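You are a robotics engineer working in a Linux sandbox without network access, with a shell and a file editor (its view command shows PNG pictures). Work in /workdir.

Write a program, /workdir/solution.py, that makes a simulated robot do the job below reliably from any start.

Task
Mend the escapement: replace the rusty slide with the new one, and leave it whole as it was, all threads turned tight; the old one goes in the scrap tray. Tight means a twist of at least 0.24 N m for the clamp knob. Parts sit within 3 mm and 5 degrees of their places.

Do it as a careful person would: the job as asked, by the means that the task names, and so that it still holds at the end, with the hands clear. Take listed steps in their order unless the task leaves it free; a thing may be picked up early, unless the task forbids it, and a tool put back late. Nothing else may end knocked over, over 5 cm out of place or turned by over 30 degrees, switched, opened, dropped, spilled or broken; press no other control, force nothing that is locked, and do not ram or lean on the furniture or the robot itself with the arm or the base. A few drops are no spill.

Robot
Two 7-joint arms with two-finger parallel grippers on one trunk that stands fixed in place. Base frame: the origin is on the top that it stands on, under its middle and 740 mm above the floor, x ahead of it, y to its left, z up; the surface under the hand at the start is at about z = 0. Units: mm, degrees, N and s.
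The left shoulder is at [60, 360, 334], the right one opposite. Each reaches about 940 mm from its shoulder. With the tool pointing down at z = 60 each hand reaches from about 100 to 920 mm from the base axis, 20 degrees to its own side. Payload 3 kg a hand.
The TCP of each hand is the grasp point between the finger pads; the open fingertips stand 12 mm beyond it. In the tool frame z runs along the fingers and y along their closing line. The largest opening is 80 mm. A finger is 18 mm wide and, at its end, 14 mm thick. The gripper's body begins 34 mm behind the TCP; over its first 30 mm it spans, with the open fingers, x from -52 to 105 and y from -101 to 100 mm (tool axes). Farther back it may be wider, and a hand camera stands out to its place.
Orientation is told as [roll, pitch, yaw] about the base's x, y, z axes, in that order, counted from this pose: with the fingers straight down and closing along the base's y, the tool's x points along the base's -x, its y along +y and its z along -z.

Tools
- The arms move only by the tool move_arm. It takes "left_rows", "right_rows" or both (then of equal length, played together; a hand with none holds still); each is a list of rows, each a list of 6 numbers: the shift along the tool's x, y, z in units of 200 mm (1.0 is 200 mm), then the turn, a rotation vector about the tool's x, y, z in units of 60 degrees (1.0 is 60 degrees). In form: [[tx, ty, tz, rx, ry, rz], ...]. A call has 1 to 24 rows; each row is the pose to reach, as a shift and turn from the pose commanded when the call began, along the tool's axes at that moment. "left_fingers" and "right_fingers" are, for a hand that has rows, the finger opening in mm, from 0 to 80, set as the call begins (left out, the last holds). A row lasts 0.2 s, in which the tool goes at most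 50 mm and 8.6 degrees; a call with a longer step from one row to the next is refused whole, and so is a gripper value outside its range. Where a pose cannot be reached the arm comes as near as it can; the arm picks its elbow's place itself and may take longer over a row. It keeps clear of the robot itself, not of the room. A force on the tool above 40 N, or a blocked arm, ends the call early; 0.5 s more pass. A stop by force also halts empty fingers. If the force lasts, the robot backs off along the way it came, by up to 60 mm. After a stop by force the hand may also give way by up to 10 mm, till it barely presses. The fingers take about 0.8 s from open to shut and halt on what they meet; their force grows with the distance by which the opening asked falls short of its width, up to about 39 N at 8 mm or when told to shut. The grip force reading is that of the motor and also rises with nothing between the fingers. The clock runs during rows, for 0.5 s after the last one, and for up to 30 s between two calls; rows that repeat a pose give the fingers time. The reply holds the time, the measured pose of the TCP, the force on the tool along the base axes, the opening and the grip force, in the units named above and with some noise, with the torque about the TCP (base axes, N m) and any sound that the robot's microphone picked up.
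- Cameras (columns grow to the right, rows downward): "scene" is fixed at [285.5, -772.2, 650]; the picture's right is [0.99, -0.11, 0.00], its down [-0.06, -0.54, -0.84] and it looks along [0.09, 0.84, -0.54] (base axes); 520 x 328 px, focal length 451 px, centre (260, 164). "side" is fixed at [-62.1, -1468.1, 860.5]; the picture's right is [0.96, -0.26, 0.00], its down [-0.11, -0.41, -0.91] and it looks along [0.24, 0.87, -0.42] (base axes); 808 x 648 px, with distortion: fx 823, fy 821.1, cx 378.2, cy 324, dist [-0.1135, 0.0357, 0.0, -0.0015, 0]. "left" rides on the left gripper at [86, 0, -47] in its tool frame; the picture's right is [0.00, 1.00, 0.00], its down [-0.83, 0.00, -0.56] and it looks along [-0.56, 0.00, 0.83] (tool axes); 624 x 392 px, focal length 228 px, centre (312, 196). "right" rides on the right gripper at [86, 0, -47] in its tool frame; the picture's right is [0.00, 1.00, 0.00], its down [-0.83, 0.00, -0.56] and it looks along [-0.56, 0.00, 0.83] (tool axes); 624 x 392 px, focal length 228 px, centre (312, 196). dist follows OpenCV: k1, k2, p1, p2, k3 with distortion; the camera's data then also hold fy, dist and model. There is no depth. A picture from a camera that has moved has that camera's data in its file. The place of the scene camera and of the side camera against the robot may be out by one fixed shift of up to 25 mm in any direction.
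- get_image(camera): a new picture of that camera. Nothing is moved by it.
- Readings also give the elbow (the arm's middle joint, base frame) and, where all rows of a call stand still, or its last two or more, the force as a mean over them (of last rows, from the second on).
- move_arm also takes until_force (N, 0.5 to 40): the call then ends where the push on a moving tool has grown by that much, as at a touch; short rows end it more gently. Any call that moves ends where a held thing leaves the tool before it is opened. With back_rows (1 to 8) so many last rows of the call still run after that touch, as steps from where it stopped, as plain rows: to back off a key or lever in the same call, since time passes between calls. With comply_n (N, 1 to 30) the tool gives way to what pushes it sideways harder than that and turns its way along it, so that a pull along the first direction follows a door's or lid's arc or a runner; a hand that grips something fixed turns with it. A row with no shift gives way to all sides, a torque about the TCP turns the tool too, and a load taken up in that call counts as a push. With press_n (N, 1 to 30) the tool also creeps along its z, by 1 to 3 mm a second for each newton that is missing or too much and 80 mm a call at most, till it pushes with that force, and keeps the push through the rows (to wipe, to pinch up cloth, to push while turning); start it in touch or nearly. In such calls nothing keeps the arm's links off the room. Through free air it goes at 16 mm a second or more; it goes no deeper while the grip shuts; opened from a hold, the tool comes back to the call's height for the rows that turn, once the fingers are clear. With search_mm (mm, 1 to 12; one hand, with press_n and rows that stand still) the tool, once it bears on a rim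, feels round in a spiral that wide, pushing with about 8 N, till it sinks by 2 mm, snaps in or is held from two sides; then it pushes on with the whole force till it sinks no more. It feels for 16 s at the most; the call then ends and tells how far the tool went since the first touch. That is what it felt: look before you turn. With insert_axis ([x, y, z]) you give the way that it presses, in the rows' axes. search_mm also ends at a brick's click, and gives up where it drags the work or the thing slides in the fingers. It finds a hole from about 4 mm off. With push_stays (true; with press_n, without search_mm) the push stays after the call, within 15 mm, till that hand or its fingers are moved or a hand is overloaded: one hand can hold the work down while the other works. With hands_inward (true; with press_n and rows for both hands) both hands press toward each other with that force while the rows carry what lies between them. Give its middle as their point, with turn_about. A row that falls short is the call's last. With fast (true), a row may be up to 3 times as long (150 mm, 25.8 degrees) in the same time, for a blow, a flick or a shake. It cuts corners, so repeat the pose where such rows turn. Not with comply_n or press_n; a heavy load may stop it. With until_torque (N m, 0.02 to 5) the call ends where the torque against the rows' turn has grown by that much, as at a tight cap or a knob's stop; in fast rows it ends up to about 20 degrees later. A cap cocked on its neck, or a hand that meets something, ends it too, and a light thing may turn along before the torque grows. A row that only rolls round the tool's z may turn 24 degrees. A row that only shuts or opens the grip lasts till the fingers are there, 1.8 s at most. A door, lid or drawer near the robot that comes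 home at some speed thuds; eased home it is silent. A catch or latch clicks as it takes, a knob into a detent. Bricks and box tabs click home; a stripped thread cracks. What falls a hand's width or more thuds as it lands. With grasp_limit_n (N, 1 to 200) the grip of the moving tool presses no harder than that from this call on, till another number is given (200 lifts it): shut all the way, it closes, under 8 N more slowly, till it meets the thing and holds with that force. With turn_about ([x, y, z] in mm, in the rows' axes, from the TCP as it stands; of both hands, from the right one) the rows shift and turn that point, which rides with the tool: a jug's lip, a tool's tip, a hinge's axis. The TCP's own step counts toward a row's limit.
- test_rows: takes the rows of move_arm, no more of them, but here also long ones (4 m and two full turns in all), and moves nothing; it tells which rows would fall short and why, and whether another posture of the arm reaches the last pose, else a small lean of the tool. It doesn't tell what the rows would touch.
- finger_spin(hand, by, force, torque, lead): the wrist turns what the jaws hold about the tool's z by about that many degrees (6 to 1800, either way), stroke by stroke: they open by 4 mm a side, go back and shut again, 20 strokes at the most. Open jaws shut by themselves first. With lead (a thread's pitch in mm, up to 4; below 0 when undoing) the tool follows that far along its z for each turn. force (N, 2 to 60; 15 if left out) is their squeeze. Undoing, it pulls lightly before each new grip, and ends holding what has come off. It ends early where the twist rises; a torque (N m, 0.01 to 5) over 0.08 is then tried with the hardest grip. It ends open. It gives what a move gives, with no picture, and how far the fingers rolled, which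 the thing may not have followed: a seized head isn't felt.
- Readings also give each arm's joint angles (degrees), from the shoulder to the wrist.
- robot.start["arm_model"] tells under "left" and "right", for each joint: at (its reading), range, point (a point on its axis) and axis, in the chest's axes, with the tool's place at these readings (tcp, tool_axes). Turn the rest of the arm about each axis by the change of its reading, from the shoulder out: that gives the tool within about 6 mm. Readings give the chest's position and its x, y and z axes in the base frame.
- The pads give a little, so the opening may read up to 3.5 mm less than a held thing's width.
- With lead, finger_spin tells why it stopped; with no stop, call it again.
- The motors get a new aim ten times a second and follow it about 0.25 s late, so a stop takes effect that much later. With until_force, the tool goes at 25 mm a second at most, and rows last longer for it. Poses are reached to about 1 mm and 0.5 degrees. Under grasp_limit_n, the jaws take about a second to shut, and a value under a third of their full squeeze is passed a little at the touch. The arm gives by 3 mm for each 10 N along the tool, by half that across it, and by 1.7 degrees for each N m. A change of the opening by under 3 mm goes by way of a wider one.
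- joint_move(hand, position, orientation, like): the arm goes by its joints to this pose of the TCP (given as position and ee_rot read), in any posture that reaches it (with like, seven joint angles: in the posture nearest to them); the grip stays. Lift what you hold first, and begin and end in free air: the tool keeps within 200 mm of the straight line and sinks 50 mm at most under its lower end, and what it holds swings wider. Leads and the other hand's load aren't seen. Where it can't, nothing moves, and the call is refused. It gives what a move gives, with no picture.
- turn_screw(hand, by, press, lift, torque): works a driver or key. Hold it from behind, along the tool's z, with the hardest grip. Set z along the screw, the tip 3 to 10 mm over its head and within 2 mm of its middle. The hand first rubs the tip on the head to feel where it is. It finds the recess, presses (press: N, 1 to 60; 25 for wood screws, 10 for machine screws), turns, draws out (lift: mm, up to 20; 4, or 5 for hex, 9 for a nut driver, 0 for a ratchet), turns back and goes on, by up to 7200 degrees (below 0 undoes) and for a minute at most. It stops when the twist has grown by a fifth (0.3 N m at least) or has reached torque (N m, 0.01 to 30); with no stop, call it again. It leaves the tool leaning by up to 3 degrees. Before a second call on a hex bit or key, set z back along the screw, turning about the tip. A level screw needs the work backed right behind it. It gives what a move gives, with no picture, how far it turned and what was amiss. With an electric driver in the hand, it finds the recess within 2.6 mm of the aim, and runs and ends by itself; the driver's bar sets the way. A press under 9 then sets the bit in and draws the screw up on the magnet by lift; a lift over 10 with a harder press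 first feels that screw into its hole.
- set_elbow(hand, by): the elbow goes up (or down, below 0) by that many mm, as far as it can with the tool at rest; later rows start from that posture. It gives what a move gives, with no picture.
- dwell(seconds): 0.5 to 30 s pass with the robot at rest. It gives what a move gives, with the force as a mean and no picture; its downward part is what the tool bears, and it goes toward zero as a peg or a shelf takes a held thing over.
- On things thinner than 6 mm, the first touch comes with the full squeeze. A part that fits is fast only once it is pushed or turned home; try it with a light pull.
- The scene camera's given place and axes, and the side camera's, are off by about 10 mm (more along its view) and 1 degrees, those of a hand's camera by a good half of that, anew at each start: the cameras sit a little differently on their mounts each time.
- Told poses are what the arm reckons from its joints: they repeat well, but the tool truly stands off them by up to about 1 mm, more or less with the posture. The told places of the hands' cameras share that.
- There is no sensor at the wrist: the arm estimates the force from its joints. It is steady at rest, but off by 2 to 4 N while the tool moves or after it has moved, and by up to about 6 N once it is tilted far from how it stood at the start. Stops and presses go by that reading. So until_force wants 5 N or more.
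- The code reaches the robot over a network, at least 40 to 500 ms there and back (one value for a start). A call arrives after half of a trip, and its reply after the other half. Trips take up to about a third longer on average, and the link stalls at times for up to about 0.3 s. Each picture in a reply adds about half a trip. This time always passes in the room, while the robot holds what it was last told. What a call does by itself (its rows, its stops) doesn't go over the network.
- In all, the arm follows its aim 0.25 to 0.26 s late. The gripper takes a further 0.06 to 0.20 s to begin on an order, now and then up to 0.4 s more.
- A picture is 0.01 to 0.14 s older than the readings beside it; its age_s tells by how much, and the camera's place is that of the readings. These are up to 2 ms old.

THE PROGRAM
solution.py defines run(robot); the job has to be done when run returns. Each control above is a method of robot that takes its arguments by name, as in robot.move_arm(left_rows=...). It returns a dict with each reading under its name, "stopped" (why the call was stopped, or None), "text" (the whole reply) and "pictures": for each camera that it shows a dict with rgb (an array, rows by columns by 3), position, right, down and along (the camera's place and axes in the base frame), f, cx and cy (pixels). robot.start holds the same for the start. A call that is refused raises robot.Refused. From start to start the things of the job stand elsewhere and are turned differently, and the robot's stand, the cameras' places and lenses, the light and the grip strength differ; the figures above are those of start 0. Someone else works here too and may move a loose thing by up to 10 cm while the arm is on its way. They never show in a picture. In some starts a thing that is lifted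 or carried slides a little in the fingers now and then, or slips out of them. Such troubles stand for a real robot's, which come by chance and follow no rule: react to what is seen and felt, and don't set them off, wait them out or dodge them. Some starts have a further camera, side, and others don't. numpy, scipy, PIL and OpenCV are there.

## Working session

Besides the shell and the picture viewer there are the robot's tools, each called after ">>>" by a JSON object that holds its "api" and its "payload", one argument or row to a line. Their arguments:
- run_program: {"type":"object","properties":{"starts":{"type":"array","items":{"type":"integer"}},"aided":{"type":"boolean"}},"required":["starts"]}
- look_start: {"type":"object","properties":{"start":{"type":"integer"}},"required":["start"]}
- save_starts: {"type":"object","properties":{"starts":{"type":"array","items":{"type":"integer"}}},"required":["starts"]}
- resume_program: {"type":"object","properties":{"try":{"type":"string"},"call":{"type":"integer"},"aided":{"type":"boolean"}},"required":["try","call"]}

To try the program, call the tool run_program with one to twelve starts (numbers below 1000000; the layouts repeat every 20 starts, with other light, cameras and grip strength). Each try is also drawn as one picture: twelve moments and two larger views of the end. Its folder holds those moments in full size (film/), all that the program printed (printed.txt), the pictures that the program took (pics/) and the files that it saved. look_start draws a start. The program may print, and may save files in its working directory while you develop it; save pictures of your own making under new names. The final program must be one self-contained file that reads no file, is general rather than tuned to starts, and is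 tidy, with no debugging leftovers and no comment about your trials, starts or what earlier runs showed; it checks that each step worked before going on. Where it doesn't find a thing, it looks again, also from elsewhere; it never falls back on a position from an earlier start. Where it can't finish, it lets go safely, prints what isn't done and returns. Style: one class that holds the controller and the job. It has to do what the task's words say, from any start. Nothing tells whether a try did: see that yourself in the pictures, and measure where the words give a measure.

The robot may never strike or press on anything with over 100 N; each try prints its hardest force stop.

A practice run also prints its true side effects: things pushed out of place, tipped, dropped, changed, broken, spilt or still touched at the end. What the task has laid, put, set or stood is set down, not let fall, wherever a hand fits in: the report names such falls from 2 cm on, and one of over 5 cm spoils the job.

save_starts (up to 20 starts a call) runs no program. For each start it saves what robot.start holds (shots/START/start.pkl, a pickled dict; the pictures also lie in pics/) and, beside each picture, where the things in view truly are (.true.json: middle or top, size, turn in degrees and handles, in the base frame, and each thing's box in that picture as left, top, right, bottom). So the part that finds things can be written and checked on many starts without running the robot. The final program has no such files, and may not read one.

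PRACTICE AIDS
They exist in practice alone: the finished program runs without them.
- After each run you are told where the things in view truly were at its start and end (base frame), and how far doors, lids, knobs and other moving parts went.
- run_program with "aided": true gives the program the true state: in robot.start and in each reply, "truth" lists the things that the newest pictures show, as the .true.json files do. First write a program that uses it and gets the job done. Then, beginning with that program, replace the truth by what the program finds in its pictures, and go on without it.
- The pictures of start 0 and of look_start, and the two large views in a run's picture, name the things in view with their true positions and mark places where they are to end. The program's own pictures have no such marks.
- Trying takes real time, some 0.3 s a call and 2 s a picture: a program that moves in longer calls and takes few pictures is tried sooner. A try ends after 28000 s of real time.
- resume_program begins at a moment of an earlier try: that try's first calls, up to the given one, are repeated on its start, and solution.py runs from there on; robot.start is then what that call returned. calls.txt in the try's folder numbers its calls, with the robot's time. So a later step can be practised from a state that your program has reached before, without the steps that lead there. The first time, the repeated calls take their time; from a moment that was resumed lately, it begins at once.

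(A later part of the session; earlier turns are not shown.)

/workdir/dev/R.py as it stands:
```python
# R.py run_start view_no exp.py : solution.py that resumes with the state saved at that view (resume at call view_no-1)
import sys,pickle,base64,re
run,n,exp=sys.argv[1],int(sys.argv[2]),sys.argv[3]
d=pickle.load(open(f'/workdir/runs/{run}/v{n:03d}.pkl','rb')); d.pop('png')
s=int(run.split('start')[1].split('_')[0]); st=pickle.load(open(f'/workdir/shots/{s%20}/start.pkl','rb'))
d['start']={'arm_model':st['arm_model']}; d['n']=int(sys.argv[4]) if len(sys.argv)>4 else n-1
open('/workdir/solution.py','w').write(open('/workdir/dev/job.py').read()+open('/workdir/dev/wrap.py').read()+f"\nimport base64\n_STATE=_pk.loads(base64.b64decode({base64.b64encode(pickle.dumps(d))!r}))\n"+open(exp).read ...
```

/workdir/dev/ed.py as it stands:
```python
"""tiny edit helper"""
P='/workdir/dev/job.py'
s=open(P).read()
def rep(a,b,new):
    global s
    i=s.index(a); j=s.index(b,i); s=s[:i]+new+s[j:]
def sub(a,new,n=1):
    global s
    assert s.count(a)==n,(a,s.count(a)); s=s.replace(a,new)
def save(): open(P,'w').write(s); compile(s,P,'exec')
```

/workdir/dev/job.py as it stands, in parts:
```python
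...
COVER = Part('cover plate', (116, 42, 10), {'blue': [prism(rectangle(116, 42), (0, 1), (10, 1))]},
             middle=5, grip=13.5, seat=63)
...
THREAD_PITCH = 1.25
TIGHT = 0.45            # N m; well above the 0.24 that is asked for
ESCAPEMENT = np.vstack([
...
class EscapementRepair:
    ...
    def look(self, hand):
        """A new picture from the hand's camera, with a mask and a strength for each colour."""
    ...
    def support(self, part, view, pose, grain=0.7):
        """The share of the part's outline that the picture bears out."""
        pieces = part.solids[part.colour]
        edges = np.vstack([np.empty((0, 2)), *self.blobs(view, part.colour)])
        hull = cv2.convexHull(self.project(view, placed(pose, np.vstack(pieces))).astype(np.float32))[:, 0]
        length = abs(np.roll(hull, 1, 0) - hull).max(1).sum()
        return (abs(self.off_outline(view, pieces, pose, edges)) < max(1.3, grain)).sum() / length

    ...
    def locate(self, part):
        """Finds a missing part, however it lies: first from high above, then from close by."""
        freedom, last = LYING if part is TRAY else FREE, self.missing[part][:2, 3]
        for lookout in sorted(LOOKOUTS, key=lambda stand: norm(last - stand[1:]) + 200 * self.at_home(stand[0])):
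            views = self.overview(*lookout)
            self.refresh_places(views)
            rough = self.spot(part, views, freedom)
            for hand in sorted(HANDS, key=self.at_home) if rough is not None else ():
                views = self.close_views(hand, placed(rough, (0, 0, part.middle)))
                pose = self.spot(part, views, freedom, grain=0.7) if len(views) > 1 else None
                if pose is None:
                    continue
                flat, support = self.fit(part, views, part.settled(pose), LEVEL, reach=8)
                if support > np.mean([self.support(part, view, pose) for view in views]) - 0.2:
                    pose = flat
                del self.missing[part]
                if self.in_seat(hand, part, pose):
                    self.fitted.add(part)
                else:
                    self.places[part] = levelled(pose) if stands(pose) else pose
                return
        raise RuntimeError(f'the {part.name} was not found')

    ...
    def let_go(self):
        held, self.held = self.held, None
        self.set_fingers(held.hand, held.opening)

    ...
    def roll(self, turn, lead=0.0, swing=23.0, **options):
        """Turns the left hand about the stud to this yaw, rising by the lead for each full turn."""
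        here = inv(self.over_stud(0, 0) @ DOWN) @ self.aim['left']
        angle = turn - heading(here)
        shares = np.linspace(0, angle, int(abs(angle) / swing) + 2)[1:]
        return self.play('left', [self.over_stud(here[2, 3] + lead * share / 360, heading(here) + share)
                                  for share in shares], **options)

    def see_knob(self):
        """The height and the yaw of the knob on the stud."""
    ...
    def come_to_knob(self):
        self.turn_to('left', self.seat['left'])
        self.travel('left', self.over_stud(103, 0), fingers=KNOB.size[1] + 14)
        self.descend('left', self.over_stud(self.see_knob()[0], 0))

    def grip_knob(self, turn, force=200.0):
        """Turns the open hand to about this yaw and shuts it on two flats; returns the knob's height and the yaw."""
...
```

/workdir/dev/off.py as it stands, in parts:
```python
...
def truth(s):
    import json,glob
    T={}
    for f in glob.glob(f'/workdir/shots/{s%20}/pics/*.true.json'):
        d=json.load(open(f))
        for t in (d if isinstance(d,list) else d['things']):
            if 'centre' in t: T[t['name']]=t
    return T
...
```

```bash
cd /workdir/dev; cat > tw.py <<'E'
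def _experiment(J, px):
    J.come_to_knob()
    h, turn = J.grip_knob(40)
    def tz(): 
        return np.mean([px.dwell(seconds=0.5)['left_ft_torque'][2] for _ in range(4)])
    def yaw():
        v = J.look('left'); return px.truth['clamp knob']['yaw'], round(J.see_knob()[1], 1)
    z = tz(); print('rest', round(z, 2), yaw())
    for i in range(1, 13):
        J.roll(turn - 0.5 * i * 2, THREAD_PITCH, swing=3.0)
        t0 = J.state['left_ft_torque'][2]
        print(i, 'hand', J.state['left_ee_rot'][2], 'Tz', t0, 'rest', round(tz() - z, 2), yaw())
    J.let_go()
E
python3 R.py 027_start18 343 tw.py
```

```text
(no output)
```

>>> {"api": "resume_program", "payload": {
  "try": "027_start18",
  "call": 342,
  "aided": true
}}

```text
start 18: the program ran to its end; ended at 699 s after 98 calls; force stops 0; side effects: none; picture: runs/028_start18/film.png
truly, at the start (base frame, mm): new slide middle [533.0, -27.0, 10.0], turned -96.0 degrees; cover plate middle [340.0, -20.0, 68.0], turned -90.0 degrees; clamp knob middle [340.0, -20.0, 87.0], turned -90.0 degrees; scrap tray top [310.0, 260.0, 4.0], turned -90.0 degrees; leaflet middle [541.0, 253.0, 133.0], turned -86.0 degrees; scrap tray middle [310.0, 260.0, 15.0], turned -90.0 degrees
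truly, at the end (base frame, mm): new slide middle [340.0, -20.0, 52.0], turned -90.0 degrees; cover plate middle [340.0, -20.0, 68.0], turned -90.0 degrees; clamp knob middle [340.0, -20.0, 87.0], turned 8.0 degrees; rusty slide middle [310.0, 260.0, 14.0], turned -150.0 degrees; scrap tray top [310.0, 260.0, 4.0], turned -90.0 degrees; scrap tray middle [310.0, 260.0, 15.0], turned -90.0 degrees; leaflet middle [541.0, 253.0, 133.0], turned -86.0 degrees
rest -0.04 (9.0, np.float64(-21.6))
1 hand -53.2 Tz 0.02 rest 0.2 (8.0, np.float64(-21.7))
2 hand -54.2 Tz 0.1 rest 0.12 (8.0, np.float64(-23.0))
3 hand -55.2 Tz 0.51 rest 0.1 (7.0, np.float64(36.8))
4 hand -56.2 Tz 0.16 rest 0.12 (7.0, np.float64(36.6))
5 hand -57.5 Tz 0.03 rest 0.1 (7.0, np.float64(-23.9))
6 hand -58.2 Tz 0.48 rest 0.14 (7.0, np.float64(-24.4))
7 hand -59.2 Tz 0.42 rest 0.02 (6.0, np.float64(-24.2))
8 hand -60.1 Tz 0.39 rest 0.14 (7.0, np.float64(-23.9))
9 hand -61.2 Tz 0.32 rest 0.23 (7.0, np.float64(35.9))
10 hand -62.1 Tz 0.41 rest 0.02 (7.0, np.float64(36.9))
11 hand -63.2 Tz 0.68 rest 0.08 (7.0, np.float64(-22.6))
12 hand -64.3 Tz 0.08 rest 0.19 (8.0, np.float64(-21.7))
t 698.5 calls 440
```

```bash
cd /workdir/dev; cat > tw.py <<'E'
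def _experiment(J, px):
    J.come_to_knob()
    def yaw():
        v = J.look('left'); return px.truth['clamp knob']['yaw']
    print('before', yaw())
    for sense, lim in ((-1, .24), (-1, .3), (-1, .4), (-1, .55), (-1, .7)):
        h, turn = J.grip_knob(40)
        s = J.roll(turn + sense * 40, THREAD_PITCH, swing=2.0, until_torque=lim)
        t0 = J.state['left_ft_torque'][2]; r = J.state['left_ee_rot'][2] + 90 - turn
        J.let_go()
        print(sense, lim, bool(s), 'rolled', round(r, 1), 'Tz', t0, 'knob', yaw())
    for sense, lim in ((1, .24), (1, .3), (1, .4), (1, .55), (1, .24), (1, .24)):
        h, turn = J.grip_knob(0)
        s = J.roll(turn + sense * 40, THREAD_PITCH, swing=2.0, until_torque=lim)
        t0 = J.state['left_ft_torque'][2]; r = J.state['left_ee_rot'][2] + 90 - turn
        J.let_go()
        print(sense, lim, bool(s), 'rolled', round(r, 1), 'Tz', t0, 'knob', yaw())
E
python3 R.py 027_start18 343 tw.py
```

```text
(no output)
```

>>> {"api": "resume_program", "payload": {
  "try": "027_start18",
  "call": 342,
  "aided": true
}}

```text
start 18: the program ran to its end; ended at 701 s after 81 calls; force stops 0; side effects: none; picture: runs/029_start18/film.png
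truly, at the start (base frame, mm): new slide middle [533.0, -27.0, 10.0], turned -96.0 degrees; cover plate middle [340.0, -20.0, 68.0], turned -90.0 degrees; clamp knob middle [340.0, -20.0, 87.0], turned -90.0 degrees; scrap tray top [310.0, 260.0, 4.0], turned -90.0 degrees; leaflet middle [541.0, 253.0, 133.0], turned -86.0 degrees; scrap tray middle [310.0, 260.0, 15.0], turned -90.0 degrees
truly, at the end (base frame, mm): new slide middle [340.0, -20.0, 52.0], turned -90.0 degrees; cover plate middle [340.0, -20.0, 68.0], turned -90.0 degrees; clamp knob middle [340.0, -20.0, 87.0], turned 160.0 degrees; rusty slide middle [310.0, 260.0, 14.0], turned -150.0 degrees; scrap tray top [310.0, 260.0, 4.0], turned -90.0 degrees; scrap tray middle [310.0, 260.0, 15.0], turned -90.0 degrees; leaflet middle [541.0, 253.0, 133.0], turned -86.0 degrees
before 9.0
-1 0.24 True rolled -5.7 Tz 0.12 knob 4.0
-1 0.3 True rolled -0.7 Tz 0.21 knob 4.0
-1 0.4 True rolled -1.4 Tz -0.23 knob 3.0
-1 0.55 True rolled -3.4 Tz 0.01 knob 0.0
-1 0.7 True rolled -3.6 Tz -0.15 knob -3.0
1 0.24 True rolled 1.5 Tz 0.61 knob -1.0
1 0.3 True rolled -0.4 Tz 0.41 knob 0.0
1 0.4 False rolled 38.9 Tz 0.12 knob 39.0
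1 0.55 False rolled 39.0 Tz 0.13 knob 79.0
1 0.24 False rolled 39.4 Tz 0.0 knob 120.0
1 0.24 False rolled 39.2 Tz 0.09 knob 160.0
t 700.4 calls 423
```

```bash
cd /workdir/dev; W=150 ./L 027 18 70 100 | head -20; cat > tw.py <<'E'
def _experiment(J, px):
    J.come_to_knob()
    def yaw():
        v = J.look('left'); return px.truth['clamp knob']['yaw']
    print('before', yaw())
    for lim, sw in ((.15, 3), (.24, 3), (.24, 3), (.3, 3), (.3, 3), (.45, 3), (.45, 3), (.45, 3), (.45, 3), (.6, 3), (.6, 3), (.8, 3), (.8, 3), (1.0, 3), (1.0, 3)):
        h, turn = J.grip_knob(40)
        t1 = J.state['left_ft_torque'][2]
        s = J.roll(turn - 40, THREAD_PITCH, swing=sw, until_torque=lim)
        t0 = J.state['left_ft_torque'][2]; r = J.state['left_ee_rot'][2] + 90 - turn
        J.let_go()
        print(lim, bool(s), 'rolled', round(r, 1), 'Tz', t1, t0, 'knob', yaw(), J.state['text'].count('crack'))
E
```

```text
 71 #31 L 6 [339.3,-20.1,91.3] [-0.2,0,148.9] F [1.5,0.5,0.1] Tz 0.15 op 50.2 0.1 j [15,18,35,142,-25,26,-139] 
 71 < see_knob [72.44,-0.92]
 73 #33 L 2 [339.4,-20.3,91.5] [-0.2,0,148.5] F [0.9,0.3,0.3] Tz 0.12 op 50.2 0.2 j [15,18,35,142,-25,26,-140] 
 74 #34 L 1 {gl: 200,f: 0.0} [339.6,-19.9,91.5] [-0.2,0,148.5] F [1.1,0.4,0.9] Tz 0.21 op 35.0 44.5 j [15,18,35,142,-25,26,-140] 
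 74 < grip_knob [72.44,-120.92]
 77 #35 L 8 [340,-20,91.8] [-0.2,0,-31.3] F [0.7,0.2,1.1] Tz -0.08 op 35.0 44.8 j [46,14,7,143,-4,23,25] 
 78 #36 L 1 {gl: 200,f: 50.0} [340,-20,91.7] [-0.2,0,-31.4] F [1,0.3,0.4] Tz -0.08 op 50.2 0.1 j [46,14,7,143,-4,23,25] 
 78 > grip_knob -120.92 
 80 #37 L 8 [339.7,-19.6,91.9] [-0.1,0.1,148.3] F [1.2,0.8,0.0] Tz 0.18 op 50.2 0.0 j [14,18,36,142,-25,25,-140] 
 80 < see_knob [73.20,-0.90]
 82 #39 L 2 [339.7,-19.6,91.8] [-0.1,0.1,148.6] F [1.2,0.3,0.2] Tz 0.22 op 50.2 0.0 j [14,18,36,142,-25,25,-140] 
 83 #40 L 1 {gl: 200,f: 0.0} [339.6,-19.8,91.8] [-0.1,0.1,148.6] F [1.2,0.3,0.1] Tz 0.23 op 35.0 45.2 j [14,18,36,142,-25,25,-140] 
 83 < grip_knob [73.20,-120.90]
 86 #41 L 8 [340.1,-20.1,92.5] [-0.1,0.1,-31.4] F [-1,1.6,2.2] Tz 0.27 op 35.0 44.9 j [48,14,5,143,-3,23,24] 
 87 #42 L 1 {gl: 200,f: 50.0} [340.2,-20,92.4] [-0.1,0.1,-31.5] F [-0.5,1.7,2.5] Tz 0.23 op 50.2 0.0 j [48,14,5,143,-3,23,24] 
 87 > grip_knob -120.90 
 89 #43 L 8 [339.9,-20,92.4] [0.3,0,148.2] F [1.6,0.5,0.3] Tz 0.04 op 50.2 0.0 j [15,18,35,142,-24,25,-141] 
 89 < see_knob [73.60,-0.37]
 91 #45 L 2 [340,-19.9,92.6] [0.2,0,149.1] F [1.3,0.4,0.9] Tz 0.04 op 50.2 0.0 j [15,18,35,142,-24,25,-140] 
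 92 #46 L 1 {gl: 200,f: 0.0} [340,-20,92.6] [0.2,0,149.1] F [1.2,0.4,1.2] Tz 0.05 op 35.0 44.7 j [15,18,35,142,-24,25,-140] 
```

```bash
cd /workdir/dev; ls ../runs/027_start18/v0[23]*; python3 R.py 027_start18 32 tw.py
```

```text
../runs/027_start18/v020.pkl
../runs/027_start18/v022.pkl
../runs/027_start18/v025.pkl
../runs/027_start18/v027.pkl
../runs/027_start18/v029.pkl
../runs/027_start18/v032.pkl
../runs/027_start18/v038.pkl
```

>>> {"api": "resume_program", "payload": {
  "try": "027_start18",
  "call": 31,
  "aided": true
}}

```text
start 18: the program ran to its end; ended at 194 s after 109 calls; force stops 0; side effects: none; picture: runs/030_start18/film.png
truly, at the start (base frame, mm): new slide middle [533.0, -27.0, 10.0], turned -96.0 degrees; cover plate middle [340.0, -20.0, 68.0], turned -90.0 degrees; clamp knob middle [340.0, -20.0, 87.0], turned -90.0 degrees; scrap tray top [310.0, 260.0, 4.0], turned -90.0 degrees; leaflet middle [541.0, 253.0, 133.0], turned -86.0 degrees; scrap tray middle [310.0, 260.0, 15.0], turned -90.0 degrees
truly, at the end (base frame, mm): new slide middle [533.0, -27.0, 10.0], turned -96.0 degrees; cover plate middle [340.0, -20.0, 67.0], turned -90.0 degrees; clamp knob middle [340.0, -20.0, 87.0], turned -123.0 degrees; scrap tray top [310.0, 260.0, 4.0], turned -90.0 degrees; scrap tray middle [310.0, 260.0, 15.0], turned -90.0 degrees; leaflet middle [541.0, 253.0, 133.0], turned -86.0 degrees
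before -90.0
0.15 True rolled -1.4 Tz 0.15 0.01 knob -91.0 0
0.24 True rolled -2.7 Tz 0.08 0.01 knob -93.0 0
0.24 True rolled -6.4 Tz 0.1 0.05 knob -99.0 0
0.3 True rolled -0.7 Tz 0.17 0.07 knob -100.0 0
0.3 True rolled -2.7 Tz 0.01 0.14 knob -101.0 0
0.45 True rolled -1.8 Tz 0.08 -0.11 knob -103.0 0
0.45 True rolled -4.5 Tz 0.32 -0.18 knob -107.0 0
0.45 True rolled -1.4 Tz 0.28 -0.08 knob -108.0 0
0.45 True rolled -0.7 Tz 0.12 -0.32 knob -108.0 0
0.6 True rolled -1.2 Tz 0.05 -0.33 knob -109.0 0
0.6 True rolled -1.9 Tz 0.21 -0.61 knob -110.0 0
0.8 True rolled -5.1 Tz -0.1 -0.22 knob -115.0 0
0.8 True rolled -5.0 Tz -0.17 -0.44 knob -118.0 0
1.0 True rolled -2.4 Tz 0.14 -0.18 knob -118.0 0
1.0 True rolled -21.2 Tz -0.2 0.23 knob -123.0 0
t 193.9 calls 140
```

```bash
cd /workdir/dev; grep -c -i -e crack -e sound ../runs/030_start18/log.txt; grep -i -e crack -e sound ../runs/030_start18/log.txt | head -3 | cut -c1-300; grep -i -h -o -e "\['[^]]*'\]" ../runs/027_start*/log.txt | sed 's/[0-9.-]//g' | sort | uniq -c | sort -rn | head
python3 - <<'E'
from ed import *
import ed
sub("TIGHT = 0.45            # N m; well above the 0.24 that is asked for","TIGHT = 0.5             # N m; well above the 0.24 that is asked for")
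sub("""                if support > np.mean([self.support(part, view, pose) for view in views]) - 0.2:
""","""                leeway = 0.05 if part is COVER else 0.2     # the outline of a slide is less sharp
                if support > np.mean([self.support(part, view, pose) for view in views]) - leeway:
""")
save()
E
./mk 0.35 3
```

```text
0
```

>>> {"api": "run_program", "payload": {
  "starts": [11,12,13,14,15,16,17,18,19,20],
  "aided": true
}}

```text
start 11: the program ran to its end; ended at 557 s after 366 calls; force stops 0; side effects: none; picture: runs/031_start11/film.png
truly, at the start (base frame, mm): new slide middle [477.0, -128.0, 10.0], turned 116.0 degrees; cover plate middle [340.0, -120.0, 68.0], turned -90.0 degrees; clamp knob middle [340.0, -120.0, 87.0], turned -90.0 degrees; scrap tray top [310.0, 160.0, 4.0], turned -90.0 degrees; leaflet middle [597.0, 230.0, 133.0], turned -80.0 degrees; scrap tray middle [310.0, 160.0, 15.0], turned -90.0 degrees
truly, at the end (base frame, mm): new slide middle [340.0, -120.0, 52.0], turned -90.0 degrees; cover plate middle [340.0, -119.0, 68.0], turned -90.0 degrees; clamp knob middle [340.0, -120.0, 87.0], turned -116.0 degrees; rusty slide middle [311.0, 160.0, 14.0], turned -150.0 degrees; scrap tray top [310.0, 160.0, 4.0], turned -90.0 degrees; scrap tray middle [310.0, 160.0, 15.0], turned -90.0 degrees
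217 the right hand did not arrive (test rig drop)
275 the new slide has moved
294 the right hand did not arrive (test rig drop)
The escapement is mended.
t 557.1 calls 366

start 12: the program ran to its end; ended at 731 s after 431 calls; force stops 0; side effects: none; picture: runs/031_start12/film.png
truly, at the start (base frame, mm): new slide middle [188.0, -239.0, 10.0], turned 158.0 degrees; cover plate middle [240.0, 30.0, 68.0], turned -90.0 degrees; clamp knob middle [240.0, 30.0, 87.0], turned -90.0 degrees; scrap tray top [210.0, 310.0, 4.0], turned -90.0 degrees; leaflet middle [483.0, 292.0, 133.0], turned -81.0 degrees
truly, at the end (base frame, mm): new slide middle [240.0, 29.0, 52.0], turned -90.0 degrees; cover plate middle [240.0, 31.0, 68.0], turned -90.0 degrees; clamp knob middle [240.0, 30.0, 87.0], turned 63.0 degrees; rusty slide middle [210.0, 300.0, 14.0], turned -30.0 degrees; scrap tray top [210.0, 310.0, 4.0], turned -90.0 degrees; scrap tray middle [210.0, 310.0, 15.0], turned -90.0 degrees; leaflet middle [483.0, 292.0, 133.0], turned -81.0 degrees
245 the right hand did not arrive (test rig drop)
393 the left hand did not arrive (test rig drop)
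440 the left hand did not arrive (test rig drop)
552 the clamp knob has moved
The escapement is mended.
t 731.2 calls 431

start 13: the program ran to its end; ended at 584 s after 357 calls; force stops 0; side effects: none; picture: runs/031_start13/film.png
truly, at the start (base frame, mm): new slide middle [184.0, -173.0, 10.0], turned 70.0 degrees; cover plate middle [340.0, -20.0, 68.0], turned -90.0 degrees; clamp knob middle [340.0, -20.0, 87.0], turned -90.0 degrees; scrap tray top [310.0, 260.0, 4.0], turned -90.0 degrees; leaflet middle [536.0, 328.0, 133.0], turned -73.0 degrees; scrap tray middle [310.0, 260.0, 15.0], turned -90.0 degrees
truly, at the end (base frame, mm): new slide middle [340.0, -20.0, 52.0], turned -90.0 degrees; cover plate middle [340.0, -20.0, 68.0], turned -90.0 degrees; clamp knob middle [340.0, -20.0, 87.0], turned 8.0 degrees; scrap tray top [310.0, 260.0, 4.0], turned -90.0 degrees; scrap tray middle [310.0, 260.0, 15.0], turned -90.0 degrees; leaflet middle [536.0, 328.0, 133.0], turned -73.0 degrees
230 the right hand did not arrive (test rig drop)
265 the cover plate is not where it was
383 the left hand did not arrive (test rig drop)
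The escapement is mended.
t 584.0 calls 357

start 14: the program ran to its end; ended at 940 s after 570 calls; force stops 2, the hardest at 40 N; side effects: none; picture: runs/031_start14/film.png
truly, at the start (base frame, mm): new slide middle [226.0, -318.0, 10.0], turned -179.0 degrees; cover plate middle [240.0, -120.0, 68.0], turned -90.0 degrees; clamp knob middle [240.0, -120.0, 87.0], turned -90.0 degrees; scrap tray top [210.0, 160.0, 4.0], turned -90.0 degrees; leaflet middle [509.0, 152.0, 133.0], turned -104.0 degrees
truly, at the end (base frame, mm): new slide middle [240.0, -120.0, 52.0], turned -90.0 degrees; cover plate middle [240.0, -121.0, 68.0], turned -90.0 degrees; clamp knob middle [240.0, -120.0, 87.0], turned -2.0 degrees; rusty slide middle [210.0, 160.0, 14.0], turned -150.0 degrees; scrap tray top [210.0, 160.0, 4.0], turned -90.0 degrees; scrap tray middle [210.0, 160.0, 15.0], turned -90.0 degrees; leaflet middle [509.0, 152.0, 133.0], turned -104.0 degrees
349 the right hand did not arrive (test rig drop)
376 no hand can get at the cover plate
422 the cover plate was hemmed in
465 the cover plate was hemmed in
548 the right hand did not arrive (test rig drop)
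780 the cover plate is not seen in its place
831 the cover plate is not seen in its place
884 the cover plate is not seen in its place
The escapement is mended.
t 939.5 calls 570

start 15: the program ran to its end; ended at 529 s after 337 calls; force stops 0; side effects: none; picture: runs/031_start15/film.png
truly, at the start (base frame, mm): new slide middle [180.0, -165.0, 10.0], turned 155.0 degrees; cover plate middle [290.0, -70.0, 68.0], turned -90.0 degrees; clamp knob middle [290.0, -70.0, 87.0], turned -90.0 degrees; scrap tray top [260.0, 210.0, 4.0], turned -90.0 degrees; leaflet middle [573.0, 124.0, 133.0], turned -84.0 degrees; scrap tray middle [260.0, 210.0, 15.0], turned -90.0 degrees
truly, at the end (base frame, mm): new slide middle [290.0, -69.0, 52.0], turned -90.0 degrees; cover plate middle [290.0, -70.0, 68.0], turned -90.0 degrees; clamp knob middle [290.0, -70.0, 87.0], turned -109.0 degrees; rusty slide middle [259.0, 210.0, 14.0], turned -30.0 degrees; scrap tray top [260.0, 210.0, 4.0], turned -90.0 degrees; leaflet middle [573.0, 124.0, 133.0], turned -84.0 degrees; scrap tray middle [260.0, 210.0, 15.0], turned -90.0 degrees
The escapement is mended.
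t 528.5 calls 337

start 16: the program ran to its end; ended at 603 s after 339 calls; force stops 0; side effects: none; picture: runs/031_start16/film.png
truly, at the start (base frame, mm): new slide middle [417.0, -81.0, 10.0], turned -63.0 degrees; cover plate middle [290.0, -120.0, 68.0], turned -90.0 degrees; clamp knob middle [290.0, -120.0, 87.0], turned -90.0 degrees; scrap tray top [260.0, 160.0, 4.0], turned -90.0 degrees; leaflet middle [483.0, 236.0, 133.0], turned -92.0 degrees
truly, at the end (base frame, mm): new slide middle [290.0, -120.0, 52.0], turned -90.0 degrees; cover plate middle [290.0, -119.0, 68.0], turned -90.0 degrees; clamp knob middle [290.0, -120.0, 87.0], turned 121.0 degrees; rusty slide middle [261.0, 171.0, 14.0], turned 88.0 degrees; scrap tray top [259.0, 170.0, 4.0], turned -91.0 degrees; scrap tray middle [259.0, 170.0, 15.0], turned -91.0 degrees
279 the right hand did not arrive (test rig drop)
The escapement is mended.
t 602.4 calls 339

start 17: the program ran to its end; ended at 737 s after 394 calls; force stops 0; side effects: none; picture: runs/031_start17/film.png
truly, at the start (base frame, mm): new slide middle [355.0, -215.0, 10.0], turned -85.0 degrees; cover plate middle [240.0, -70.0, 68.0], turned -90.0 degrees; clamp knob middle [240.0, -70.0, 87.0], turned -90.0 degrees; rusty slide middle [240.0, -70.0, 52.0], turned -90.0 degrees; scrap tray top [210.0, 210.0, 4.0], turned -90.0 degrees; leaflet middle [482.0, 126.0, 133.0], turned -82.0 degrees
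truly, at the end (base frame, mm): new slide middle [240.0, -69.0, 52.0], turned -90.0 degrees; cover plate middle [239.0, -70.0, 68.0], turned -90.0 degrees; clamp knob middle [240.0, -70.0, 87.0], turned 4.0 degrees; rusty slide middle [211.0, 220.0, 16.0], turned 180.0 degrees; scrap tray top [211.0, 210.0, 4.0], turned -90.0 degrees; leaflet middle [482.0, 126.0, 133.0], turned -82.0 degrees; scrap tray middle [211.0, 210.0, 15.0], turned -90.0 degrees
298 the right hand did not arrive (test rig drop)
351 the right hand did not arrive (test rig drop)
505 the right hand did not arrive (test rig drop)
The escapement is mended.
t 736.7 calls 394

start 18: the program ran to its end; ended at 969 s after 521 calls; force stops 1, the hardest at 40 N; side effects: none; picture: runs/031_start18/film.png
truly, at the start (base frame, mm): new slide middle [533.0, -27.0, 10.0], turned -96.0 degrees; cover plate middle [340.0, -20.0, 68.0], turned -90.0 degrees; clamp knob middle [340.0, -20.0, 87.0], turned -90.0 degrees; scrap tray top [310.0, 260.0, 4.0], turned -90.0 degrees; leaflet middle [541.0, 253.0, 133.0], turned -86.0 degrees; scrap tray middle [310.0, 260.0, 15.0], turned -90.0 degrees
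truly, at the end (base frame, mm): new slide middle [533.0, -27.0, 10.0], turned -96.0 degrees; cover plate middle [509.0, -180.0, 5.0], turned -89.0 degrees; clamp knob middle [330.0, -210.0, 15.0], turned 75.0 degrees; rusty slide middle [441.0, -9.0, 12.0], turned 177.0 degrees; scrap tray top [310.0, 260.0, 4.0], turned -90.0 degrees; leaflet middle [541.0, 253.0, 133.0], turned -86.0 degrees; scrap tray middle [310.0, 260.0, 15.0], turned -90.0 degrees
269 the right hand did not arrive (test rig drop)
316 there is no place in reach for the rusty slide
356 the right hand did not arrive (test rig drop)
388 no hand can get at the rusty slide
450 the rusty slide was hemmed in
478 no hand can get at the rusty slide
505 no hand can get at the rusty slide
566 the rusty slide was hemmed in
595 no hand can get at the rusty slide
628 no hand can get at the rusty slide
662 no hand can get at the rusty slide
695 no hand can get at the rusty slide
730 no hand can get at the rusty slide
764 no hand can get at the rusty slide
796 no hand can get at the rusty slide
829 no hand can get at the rusty slide
863 no hand can get at the rusty slide
896 no hand can get at the rusty slide
929 no hand can get at the rusty slide
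963 no hand can get at the rusty slide
Not done: scrap the rusty slide, fit the new slide, fit the cover plate, fit the clamp knob, tighten the clamp knob.
t 969.1 calls 521

start 19: the program ran to its end; ended at 519 s after 335 calls; force stops 0; side effects: none; picture: runs/031_start19/film.png
truly, at the start (base frame, mm): new slide middle [136.0, -97.0, 10.0], turned 22.0 degrees; cover plate middle [290.0, -20.0, 68.0], turned -90.0 degrees; clamp knob middle [290.0, -20.0, 87.0], turned -90.0 degrees; scrap tray top [260.0, 260.0, 4.0], turned -90.0 degrees; leaflet middle [507.0, 389.0, 133.0], turned -86.0 degrees; scrap tray middle [260.0, 260.0, 15.0], turned -90.0 degrees
truly, at the end (base frame, mm): new slide middle [290.0, -20.0, 52.0], turned -90.0 degrees; cover plate middle [290.0, -20.0, 68.0], turned -90.0 degrees; clamp knob middle [290.0, -20.0, 87.0], turned 4.0 degrees; scrap tray top [260.0, 260.0, 4.0], turned -90.0 degrees; scrap tray middle [260.0, 260.0, 15.0], turned -90.0 degrees
The escapement is mended.
t 518.6 calls 335

start 20: the program ran to its end; ended at 885 s after 464 calls; force stops 0; side effects: none; picture: runs/031_start20/film.png
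truly, at the start (base frame, mm): new slide middle [241.0, -173.0, 10.0], turned 3.0 degrees; cover plate middle [240.0, -20.0, 68.0], turned -90.0 degrees; clamp knob middle [240.0, -20.0, 87.0], turned -90.0 degrees; scrap tray top [210.0, 260.0, 4.0], turned -90.0 degrees; leaflet middle [447.0, 195.0, 133.0], turned -74.0 degrees
truly, at the end (base frame, mm): new slide middle [240.0, -20.0, 52.0], turned -90.0 degrees; cover plate middle [240.0, -20.0, 68.0], turned -90.0 degrees; clamp knob middle [240.0, -20.0, 87.0], turned 2.0 degrees; rusty slide middle [203.0, 251.0, 14.0], turned 1.0 degrees; scrap tray top [210.0, 260.0, 4.0], turned -90.0 degrees; leaflet middle [447.0, 195.0, 133.0], turned -74.0 degrees; scrap tray middle [210.0, 260.0, 15.0], turned -90.0 degrees
293 the right hand did not arrive (test rig drop)
430 the left hand did not arrive (test rig drop)
490 the left hand did not arrive (test rig drop)
543 the left hand did not arrive (stopped in row 13 (left hand): the held thing left the tool; the commanded pose is now the measured one)
The escapement is mended.
t 885.0 calls 464
```

```bash
cd /workdir; W=170 dev/S 031 18 250 640; echo; W=170 dev/S 031 14 330 940 | grep -v '< hold'; echo; W=150 dev/L 031 15 495 530 | grep -e until_t -e see_knob
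```

```text
 251 > lift_off rusty slide 
 264 RIG DROP rusty slide 4 19
 269 !! raised in travel ('the right hand did not arrive (test rig drop)')
 293 < LOCATED rusty slide <136.9 29.2 0.0|0.0 0.0 -143.2> TRUE [[137,29,10.0],-143,180]
 293 < choose_grip {merit=39.21 hand=right goal=<138.8 30.6 16.6|0.0 -20.0 -143.2 v> hold=<-3.4 -0.0 -16.4|0.0 20.0 0.0> width=24
 316 !! raised in carry_over ('there is no place in reach for the rusty slide')
 326 < carry_over <390.0 -300.0 0.0|0.0 0.0 134.4>
 326 < hold True <-3.0 0.4 -15.8|0.3 19.5 -0.2>
 333 < choose_grip {merit=54.00 hand=right goal=<389.7 -299.0 17.0|0.0 0.0 134.3 v> hold=<0.0 0.0 -17.0|0.0 0.0 -0.0> width=24
 348 RIG DROP rusty slide 19 24
 356 !! raised in travel ('the right hand did not arrive (test rig drop)')
 388 < LOCATED rusty slide <431.8 16.4 15.9|-90.0 0.0 175.3> TRUE [[431,5,16.0],176,90]
 388 !! raised in drag_out ('no hand can get at the rusty slide')
 420 < LOCATED rusty slide <431.5 16.3 17.2|-90.0 0.0 175.5> TRUE [[431,5,16.0],176,90]
 450 !! raised in pick_up ('the rusty slide was hemmed in')
 478 < LOCATED rusty slide <432.9 13.4 14.5|-90.0 0.0 -4.6 v> TRUE [[432,3,16.0],176,90]
 478 !! raised in drag_out ('no hand can get at the rusty slide')
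 505 < LOCATED rusty slide <432.7 13.5 15.4|-90.0 0.0 -4.4 v> TRUE [[432,3,16.0],176,90]
 505 !! raised in drag_out ('no hand can get at the rusty slide')
 531 < LOCATED rusty slide <431.8 12.5 16.5|-87.0 -6.2 175.8> TRUE [[432,3,16.0],176,90]
 566 !! raised in pick_up ('the rusty slide was hemmed in')
 595 < LOCATED rusty slide <441.2 2.0 12.2|-90.0 0.0 -3.4 v> TRUE [[441,-9,12.0],177,90]
 595 !! raised in drag_out ('no hand can get at the rusty slide')
 628 < LOCATED rusty slide <440.7 -17.9 13.6|90.0 0.0 -3.5 v> TRUE [[441,-9,12.0],177,90]
 628 !! raised in drag_out ('no hand can get at the rusty slide')

 342 > insert 63 
 342 RIG DROP cover plate 15 19
 349 !! raised in travel ('the right hand did not arrive (test rig drop)')
 376 < LOCATED cover plate <365.1 -108.3 0.0|0.0 0.0 -71.9> TRUE [[366,-109,5.0],-72,0]
 376 !! raised in drag_out ('no hand can get at the cover plate')
 404 < LOCATED cover plate <366.6 -107.7 0.0|0.0 0.0 -71.9> TRUE [[366,-109,5.0],-72,0]
 422 !! raised in pick_up ('the cover plate was hemmed in')
 446 < LOCATED cover plate <366.6 -109.2 0.0|0.0 0.0 -72.0> TRUE [[368,-110,5.0],-72,0]
 465 !! raised in pick_up ('the cover plate was hemmed in')
 489 < LOCATED cover plate <394.0 -123.6 0.0|0.0 0.0 -72.0> TRUE [[394,-124,5.0],-72,0]
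 489 < choose_grip {merit=-25.60 hand=right goal=<400.2 -142.7 13.5|0.0 0.0 88.0 v> hold=<20.0 0.0 -13.5|0.0 0.0 -180.0> width=42
 520 < carry_over <390.0 -330.0 0.0|0.0 0.0 90.5>
 528 < choose_grip {merit=42.52 hand=right goal=<390.3 -329.6 13.5|0.0 0.0 71.8 v> hold=<0.0 -0.0 -13.5|0.0 0.0 180.0> width=42
 542 > insert 63 
 542 RIG DROP cover plate 8 19
 548 !! raised in travel ('the right hand did not arrive (test rig drop)')
 574 < LOCATED cover plate <333.1 -240.3 0.0|0.0 0.0 -99.1> TRUE [[333,-240,5.0],-100,0]
 579 < choose_grip {merit=25.22 hand=left goal=<333.1 -240.3 13.5|0.0 0.0 -99.1 v> hold=<0.0 0.0 -13.5|0.0 0.0 -0.0> width=42
 600 > insert 63 
 613 < choose_grip {merit=49.54 hand=left goal=<390.5 -211.6 19.0|0.0 0.0 -177.9 v> hold=<-0.0 0.0 -19.0|0.0 0.0 0.0> width=36
 629 > insert 80.00 
 641 #354 L 2 {'press_n': 10,'search_mm': 4} [240.1,-120.9,99.1] [-0.2,1.7,-90.2] F [1.4,1,0.9] Tz -0.1 op 35.0 38.9 j [91,20,-20,133,12,30,-29] STOP r 2 (left hand): it 
 644 > finish 
 780 !! raised in check_seated ('the cover plate is not seen in its place')
 800 < LOCATED cover plate seat TRUE [[240,-121,68.0],-90,0]
 800 > finish 
 831 !! raised in check_seated ('the cover plate is not seen in its place')
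 852 < LOCATED cover plate seat TRUE [[240,-121,68.0],-90,0]
 852 > finish 
 884 !! raised in check_seated ('the cover plate is not seen in its place')
 905 < LOCATED cover plate seat TRUE [[240,-121,68.0],-90,0]
 905 > finish 

 496 < see_knob [73.39,-12.05]
 501 #314 L 8 {'until_torque': 0.2} [290.7,-69.3,91.8] [0,-0.1,138.4] F [0.9,-1.5,-0.3] Tz 0.11 op 35.4 17.3 j [46,16,14,140,-9,25,-153] 
 505 < see_knob [72.94,47.67]
 510 #320 L 8 {'until_torque': 0.2} [290.7,-69.4,91.4] [-0.1,0,138.0] F [-1,-0.1,-0.4] Tz 0.24 op 35.4 18.9 j [48,17,13,140,-9,25,-154] STOP r 8 (left
 513 < see_knob [72.69,-12.49]
 517 #326 L 24 {'until_torque': 0.5} [290.8,-69.5,91.6] [0,-0.1,-48.0] F [-1.5,1.7,-0.9] Tz 0.13 op 35.1 38.4 j [79,17,-16,140,11,24,6] STOP r 3 (left
 519 < see_knob [72.37,-17.82]
 523 #332 L 24 {'until_torque': 0.5} [290.8,-69.5,91.3] [0,-0.1,-48.0] F [-1.6,-0.4,-1.2] Tz -0.25 op 35.1 37.5 j [78,17,-15,140,11,24,6] STOP r 2 (le
```

View /workdir/runs/031_start18/film.png

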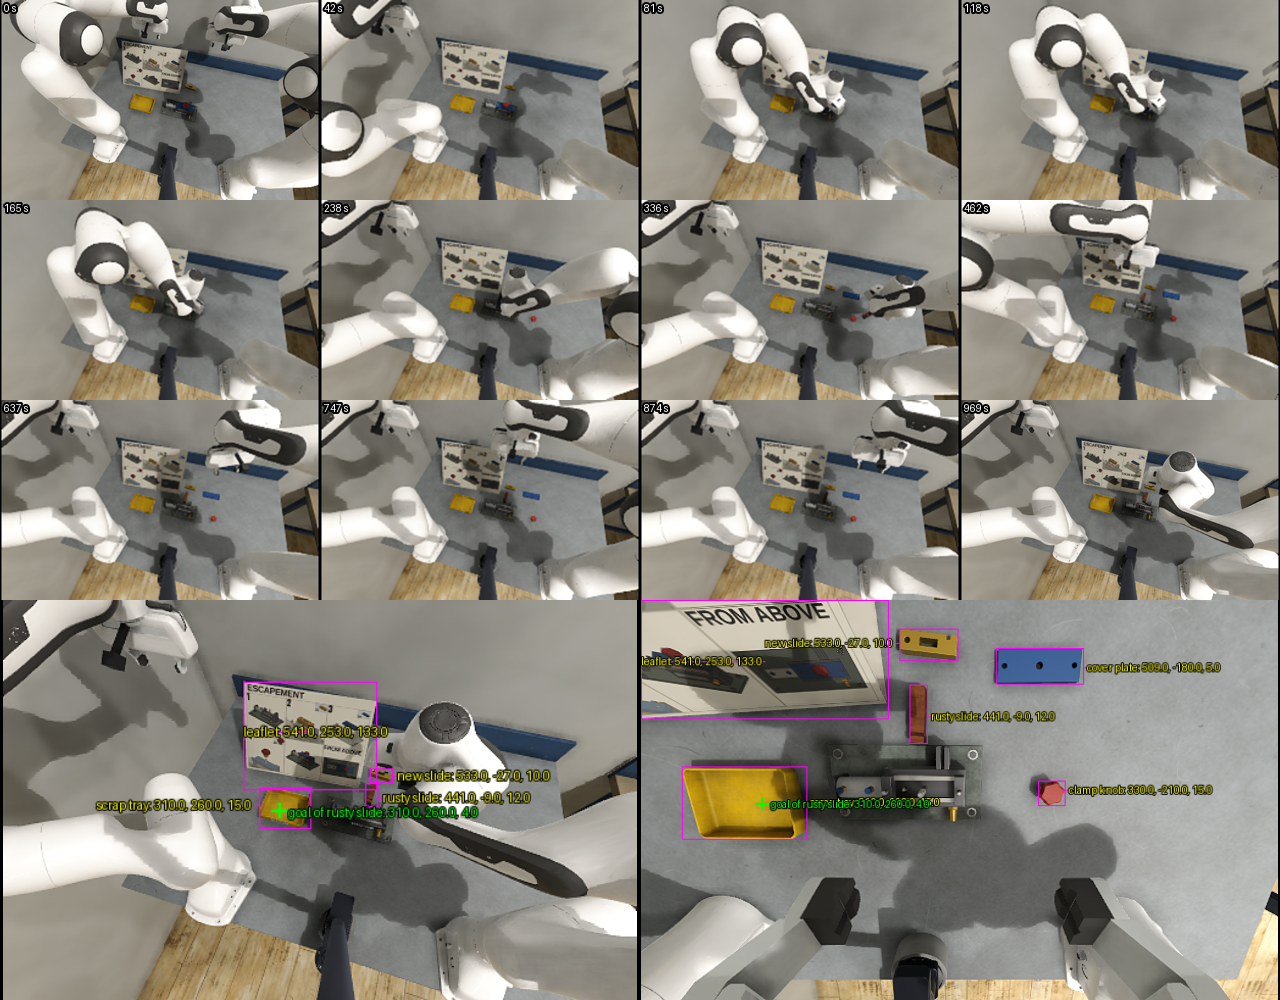

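```bash
cd /workdir; cat dev/t10.py | head -40; cat dev/off.py | head -50; awk '$1+0>=775 && $1+0<=782' runs/031_start14/log.txt | grep ' fit ' | sed 's/  */ /g' | cut -c1-200; grep -n 'STOP' runs/031_start14/log.txt | grep -v -e grew -e 'changed by' | sed 's/  */ /g' | cut -c1-260 | head; ls runs/031_start18/v*.pkl | tail -2
```

```text
from off import *
import sys,time
s=int(sys.argv[1]); part={'o':OLD_SLIDE,'k':KNOB,'c':COVER,'n':NEW_SLIDE}[sys.argv[2]]; N=int(sys.argv[3])
J=world(s); K=J.seat['right']; J.wall=K[0,3]+445; J.fitted={OLD_SLIDE:set(),NEW_SLIDE:set(),COVER:{OLD_SLIDE},KNOB:{OLD_SLIDE,COVER}}[part]
if TRAY not in J.places: J.places[TRAY]=frame(K[0,3]-30,K[1,3]+280,0,90)
if part is NEW_SLIDE: J.places.pop(part,None)
J.best_in_reach=lambda o:max(o,key=lambda x:x.merit,default=None)
rng=np.random.default_rng(0); base=J.obstacles()
im=np.full((800,600,3),255,np.uint8); px=lambda p:(int(p[0]-50),int(400+K[1,3]+80-p[1]))
for p in base: cv2.circle(im,px(p),1,(int(200-min(p[2],70)*2.5),)*3,-1)
bad=tot=0; t=time.time()
while tot<N:
    P=frame(*(K[:2,3]+rng.uniform((-130,-170),(130,330))),0,rng.uniform(0,360))
    P=P@part.turned([(0,0,0),(0,0,0),(90,0,0) if part is not COVER else (0,0,0),(180,0,0) if part is not COVER else (0,0,0)][rng.integers(4)]); P=raised(P,-placed(P,part.corners)[:,2].min())
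    C=placed(P,part.corners); hull=cv2.convexHull(np.float32(C[:,:2])); near=base[norm(base[:,:2]-C[:,:2].mean(0),axis=1)<70]
    under=[q[2] for q in near if cv2.pointPolygonTest(hull,(float(q[0]),float(q[1])),True)>-1]
    if under and max(under)>9: continue
    if under: P=raised(P,8)
    if (abs(placed(inv(J.places[TRAY]),C)).max(0)<(75,55,99)).all(): P=raised(P,4)
    J.places[part]=P; tot+=1
    J.travel=J.descend=J.rise=lambda *a,**k:None; J.feel=lambda *a,**k:False; g=J.choose_grip(part); col=(0,160,0)
    try:
        if g is None: J.drag_out(part); col=(255,100,0)
    except RuntimeError: bad+=1; col=(0,0,255)
    J.places.pop(part,None)
    cv2.polylines(im,[np.int32([px(q[0]) for q in hull])],True,col,1+(col[2]>0))
print(s,part.name,'bad',bad,'of',tot,round((time.time()-t)/N,2),'s each'); cv2.imwrite(f'/workdir/v/m{sys.argv[2]}.png',im[100:750,40:420])
"""offline helpers: import job with a fake robot"""
import sys, pickle, numpy as np, cv2
sys.path.insert(0, '/workdir/dev')
from job import *
np.set_printoptions(precision=2, suppress=True, linewidth=200)
class Fake:
    def __init__(s, start): s.start = start; s.pic = None
    def get_image(s, camera): return {'pictures': {camera: s.pic}}
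def mk(startpkl='/workdir/shots/0/start.pkl'):
    return EscapementRepair(Fake(pickle.load(open(startpkl, 'rb'))))
def old(J, f, hand):
    d = pickle.load(open(f, 'rb')); J.robot.pic = d['pic']; v = J.look(hand); v.rgb = d['pic']['rgb']; v.d = d; return v
def new(J, f):
    d = pickle.load(open(f, 'rb')); d['pic']['rgb'] = cv2.imdecode(d['png'], 1)[:, :, ::-1]
    J.robot.pic = d['pic']; h = d['hand']; J.camera_error[h] = d['err']; J.mount[h] = d['mount']; J.seat = d['seat']
    v = J.look(h); v.rgb = d['pic']['rgb']; v.d = d; return v
def fmt(a):
    if a is None: return 'None'
    R = a[:3, :3] if a[2, 2] > 0 else a[:3, :3] @ DOWN[:3, :3]
    return '<%.1f %.1f %.1f|%.1f %.1f %.1f>' % (*a[:3, 3], *Rotation.from_matrix(R).as_euler('xyz', degrees=True))
def draw(J, v, part, pose, sc=2):
    im = cv2.resize(np.ascontiguousarray(v.rgb[:, :, ::-1]), None, fx=sc, fy=sc, interpolation=cv2.INTER_CUBIC)
    for colour, pieces in part.solids.items():
        for e in J.blobs(v, colour):
            for p in e: cv2.circle(im, tuple(int(t) for t in (p + .5) * sc), 0, (255, 0, 255), -1)
        if pose is not None:
            for q in pieces: cv2.polylines(im, [cv2.convexHull(((J.project(v, placed(pose, q)) + .5) * sc).astype(np.int32))], True, (0, 255, 0), 1)
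    return im
def truth(s):
    import json,glob
    T={}
    for f in glob.glob(f'/workdir/shots/{s%20}/pics/*.true.json'):
        d=json.load(open(f))
        for t in (d if isinstance(d,list) else d['things']):
            if 'centre' in t: T[t['name']]=t
    return T
def world(s):
    J=mk(f'/workdir/shots/{s}/start.pkl'); T=truth(s)
    K=frame(*T['cover plate']['centre'][:2],0,-90); J.seat={'right':K,'left':K}
    for p in (TRAY,NEW_SLIDE):
        if p.name in T: J.places[p]=frame(*T[p.name]['centre'][:2],0,T[p.name]['yaw'])
    L=T['leaflet']; F=frame(*L['centre'][:2],0,L['yaw']+90)
    tent=roof(-100,104,-218,222,0); tent[:,2]=np.minimum((tent[:,0]+104)*1.75,270); J.leaflet=placed(F,tent)
    return J
 780 fit cover plate [view451] <240.0 -120.2 63.0|0.0 0.0 -90.1> -> [<241.3 -122.5 61.7|0.8 -0.6 -89.7>,0.85] 0.1s
630: 420 #234 R 24 {'until_force': 25} [367.6, -114.1, 23.8] [0.0, -0.1, 60.1] F [1.2, 2.0, 1.1] Tz 0.02 op 0.0 0.0 j [43, 20, -2, 154, 7, 6, -27] STOP stopped in row 3 (right hand): the force on the tool passed its limit at 40 N (the readings are from after t
724: 463 #256 R 24 {'until_force': 25} [387.4, -126.8, 22.7] [0.0, 0.0, 59.7] F [1.0, 0.3, 1.2] Tz 0.2 op 7.8 0.1 j [36, 20, 0, 153, 1, 7, -25] STOP stopped in row 6 (right hand): the force on the tool passed its limit at 40 N (the readings are from after the 
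1037: 641 #354 L 2 {'press_n': 10, 'search_mm': 4} [240.1, -120.9, 99.1] [-0.2, 1.7, -90.2] F [1.4, 1.0, 0.9] Tz -0.1 op 35.0 38.9 j [91, 20, -20, 133, 12, 30, -29] STOP stopped in row 2 (left hand): it sank and bears again, or is held from two sides; the comm
runs/031_start18/v516.pkl
runs/031_start18/v519.pkl
```

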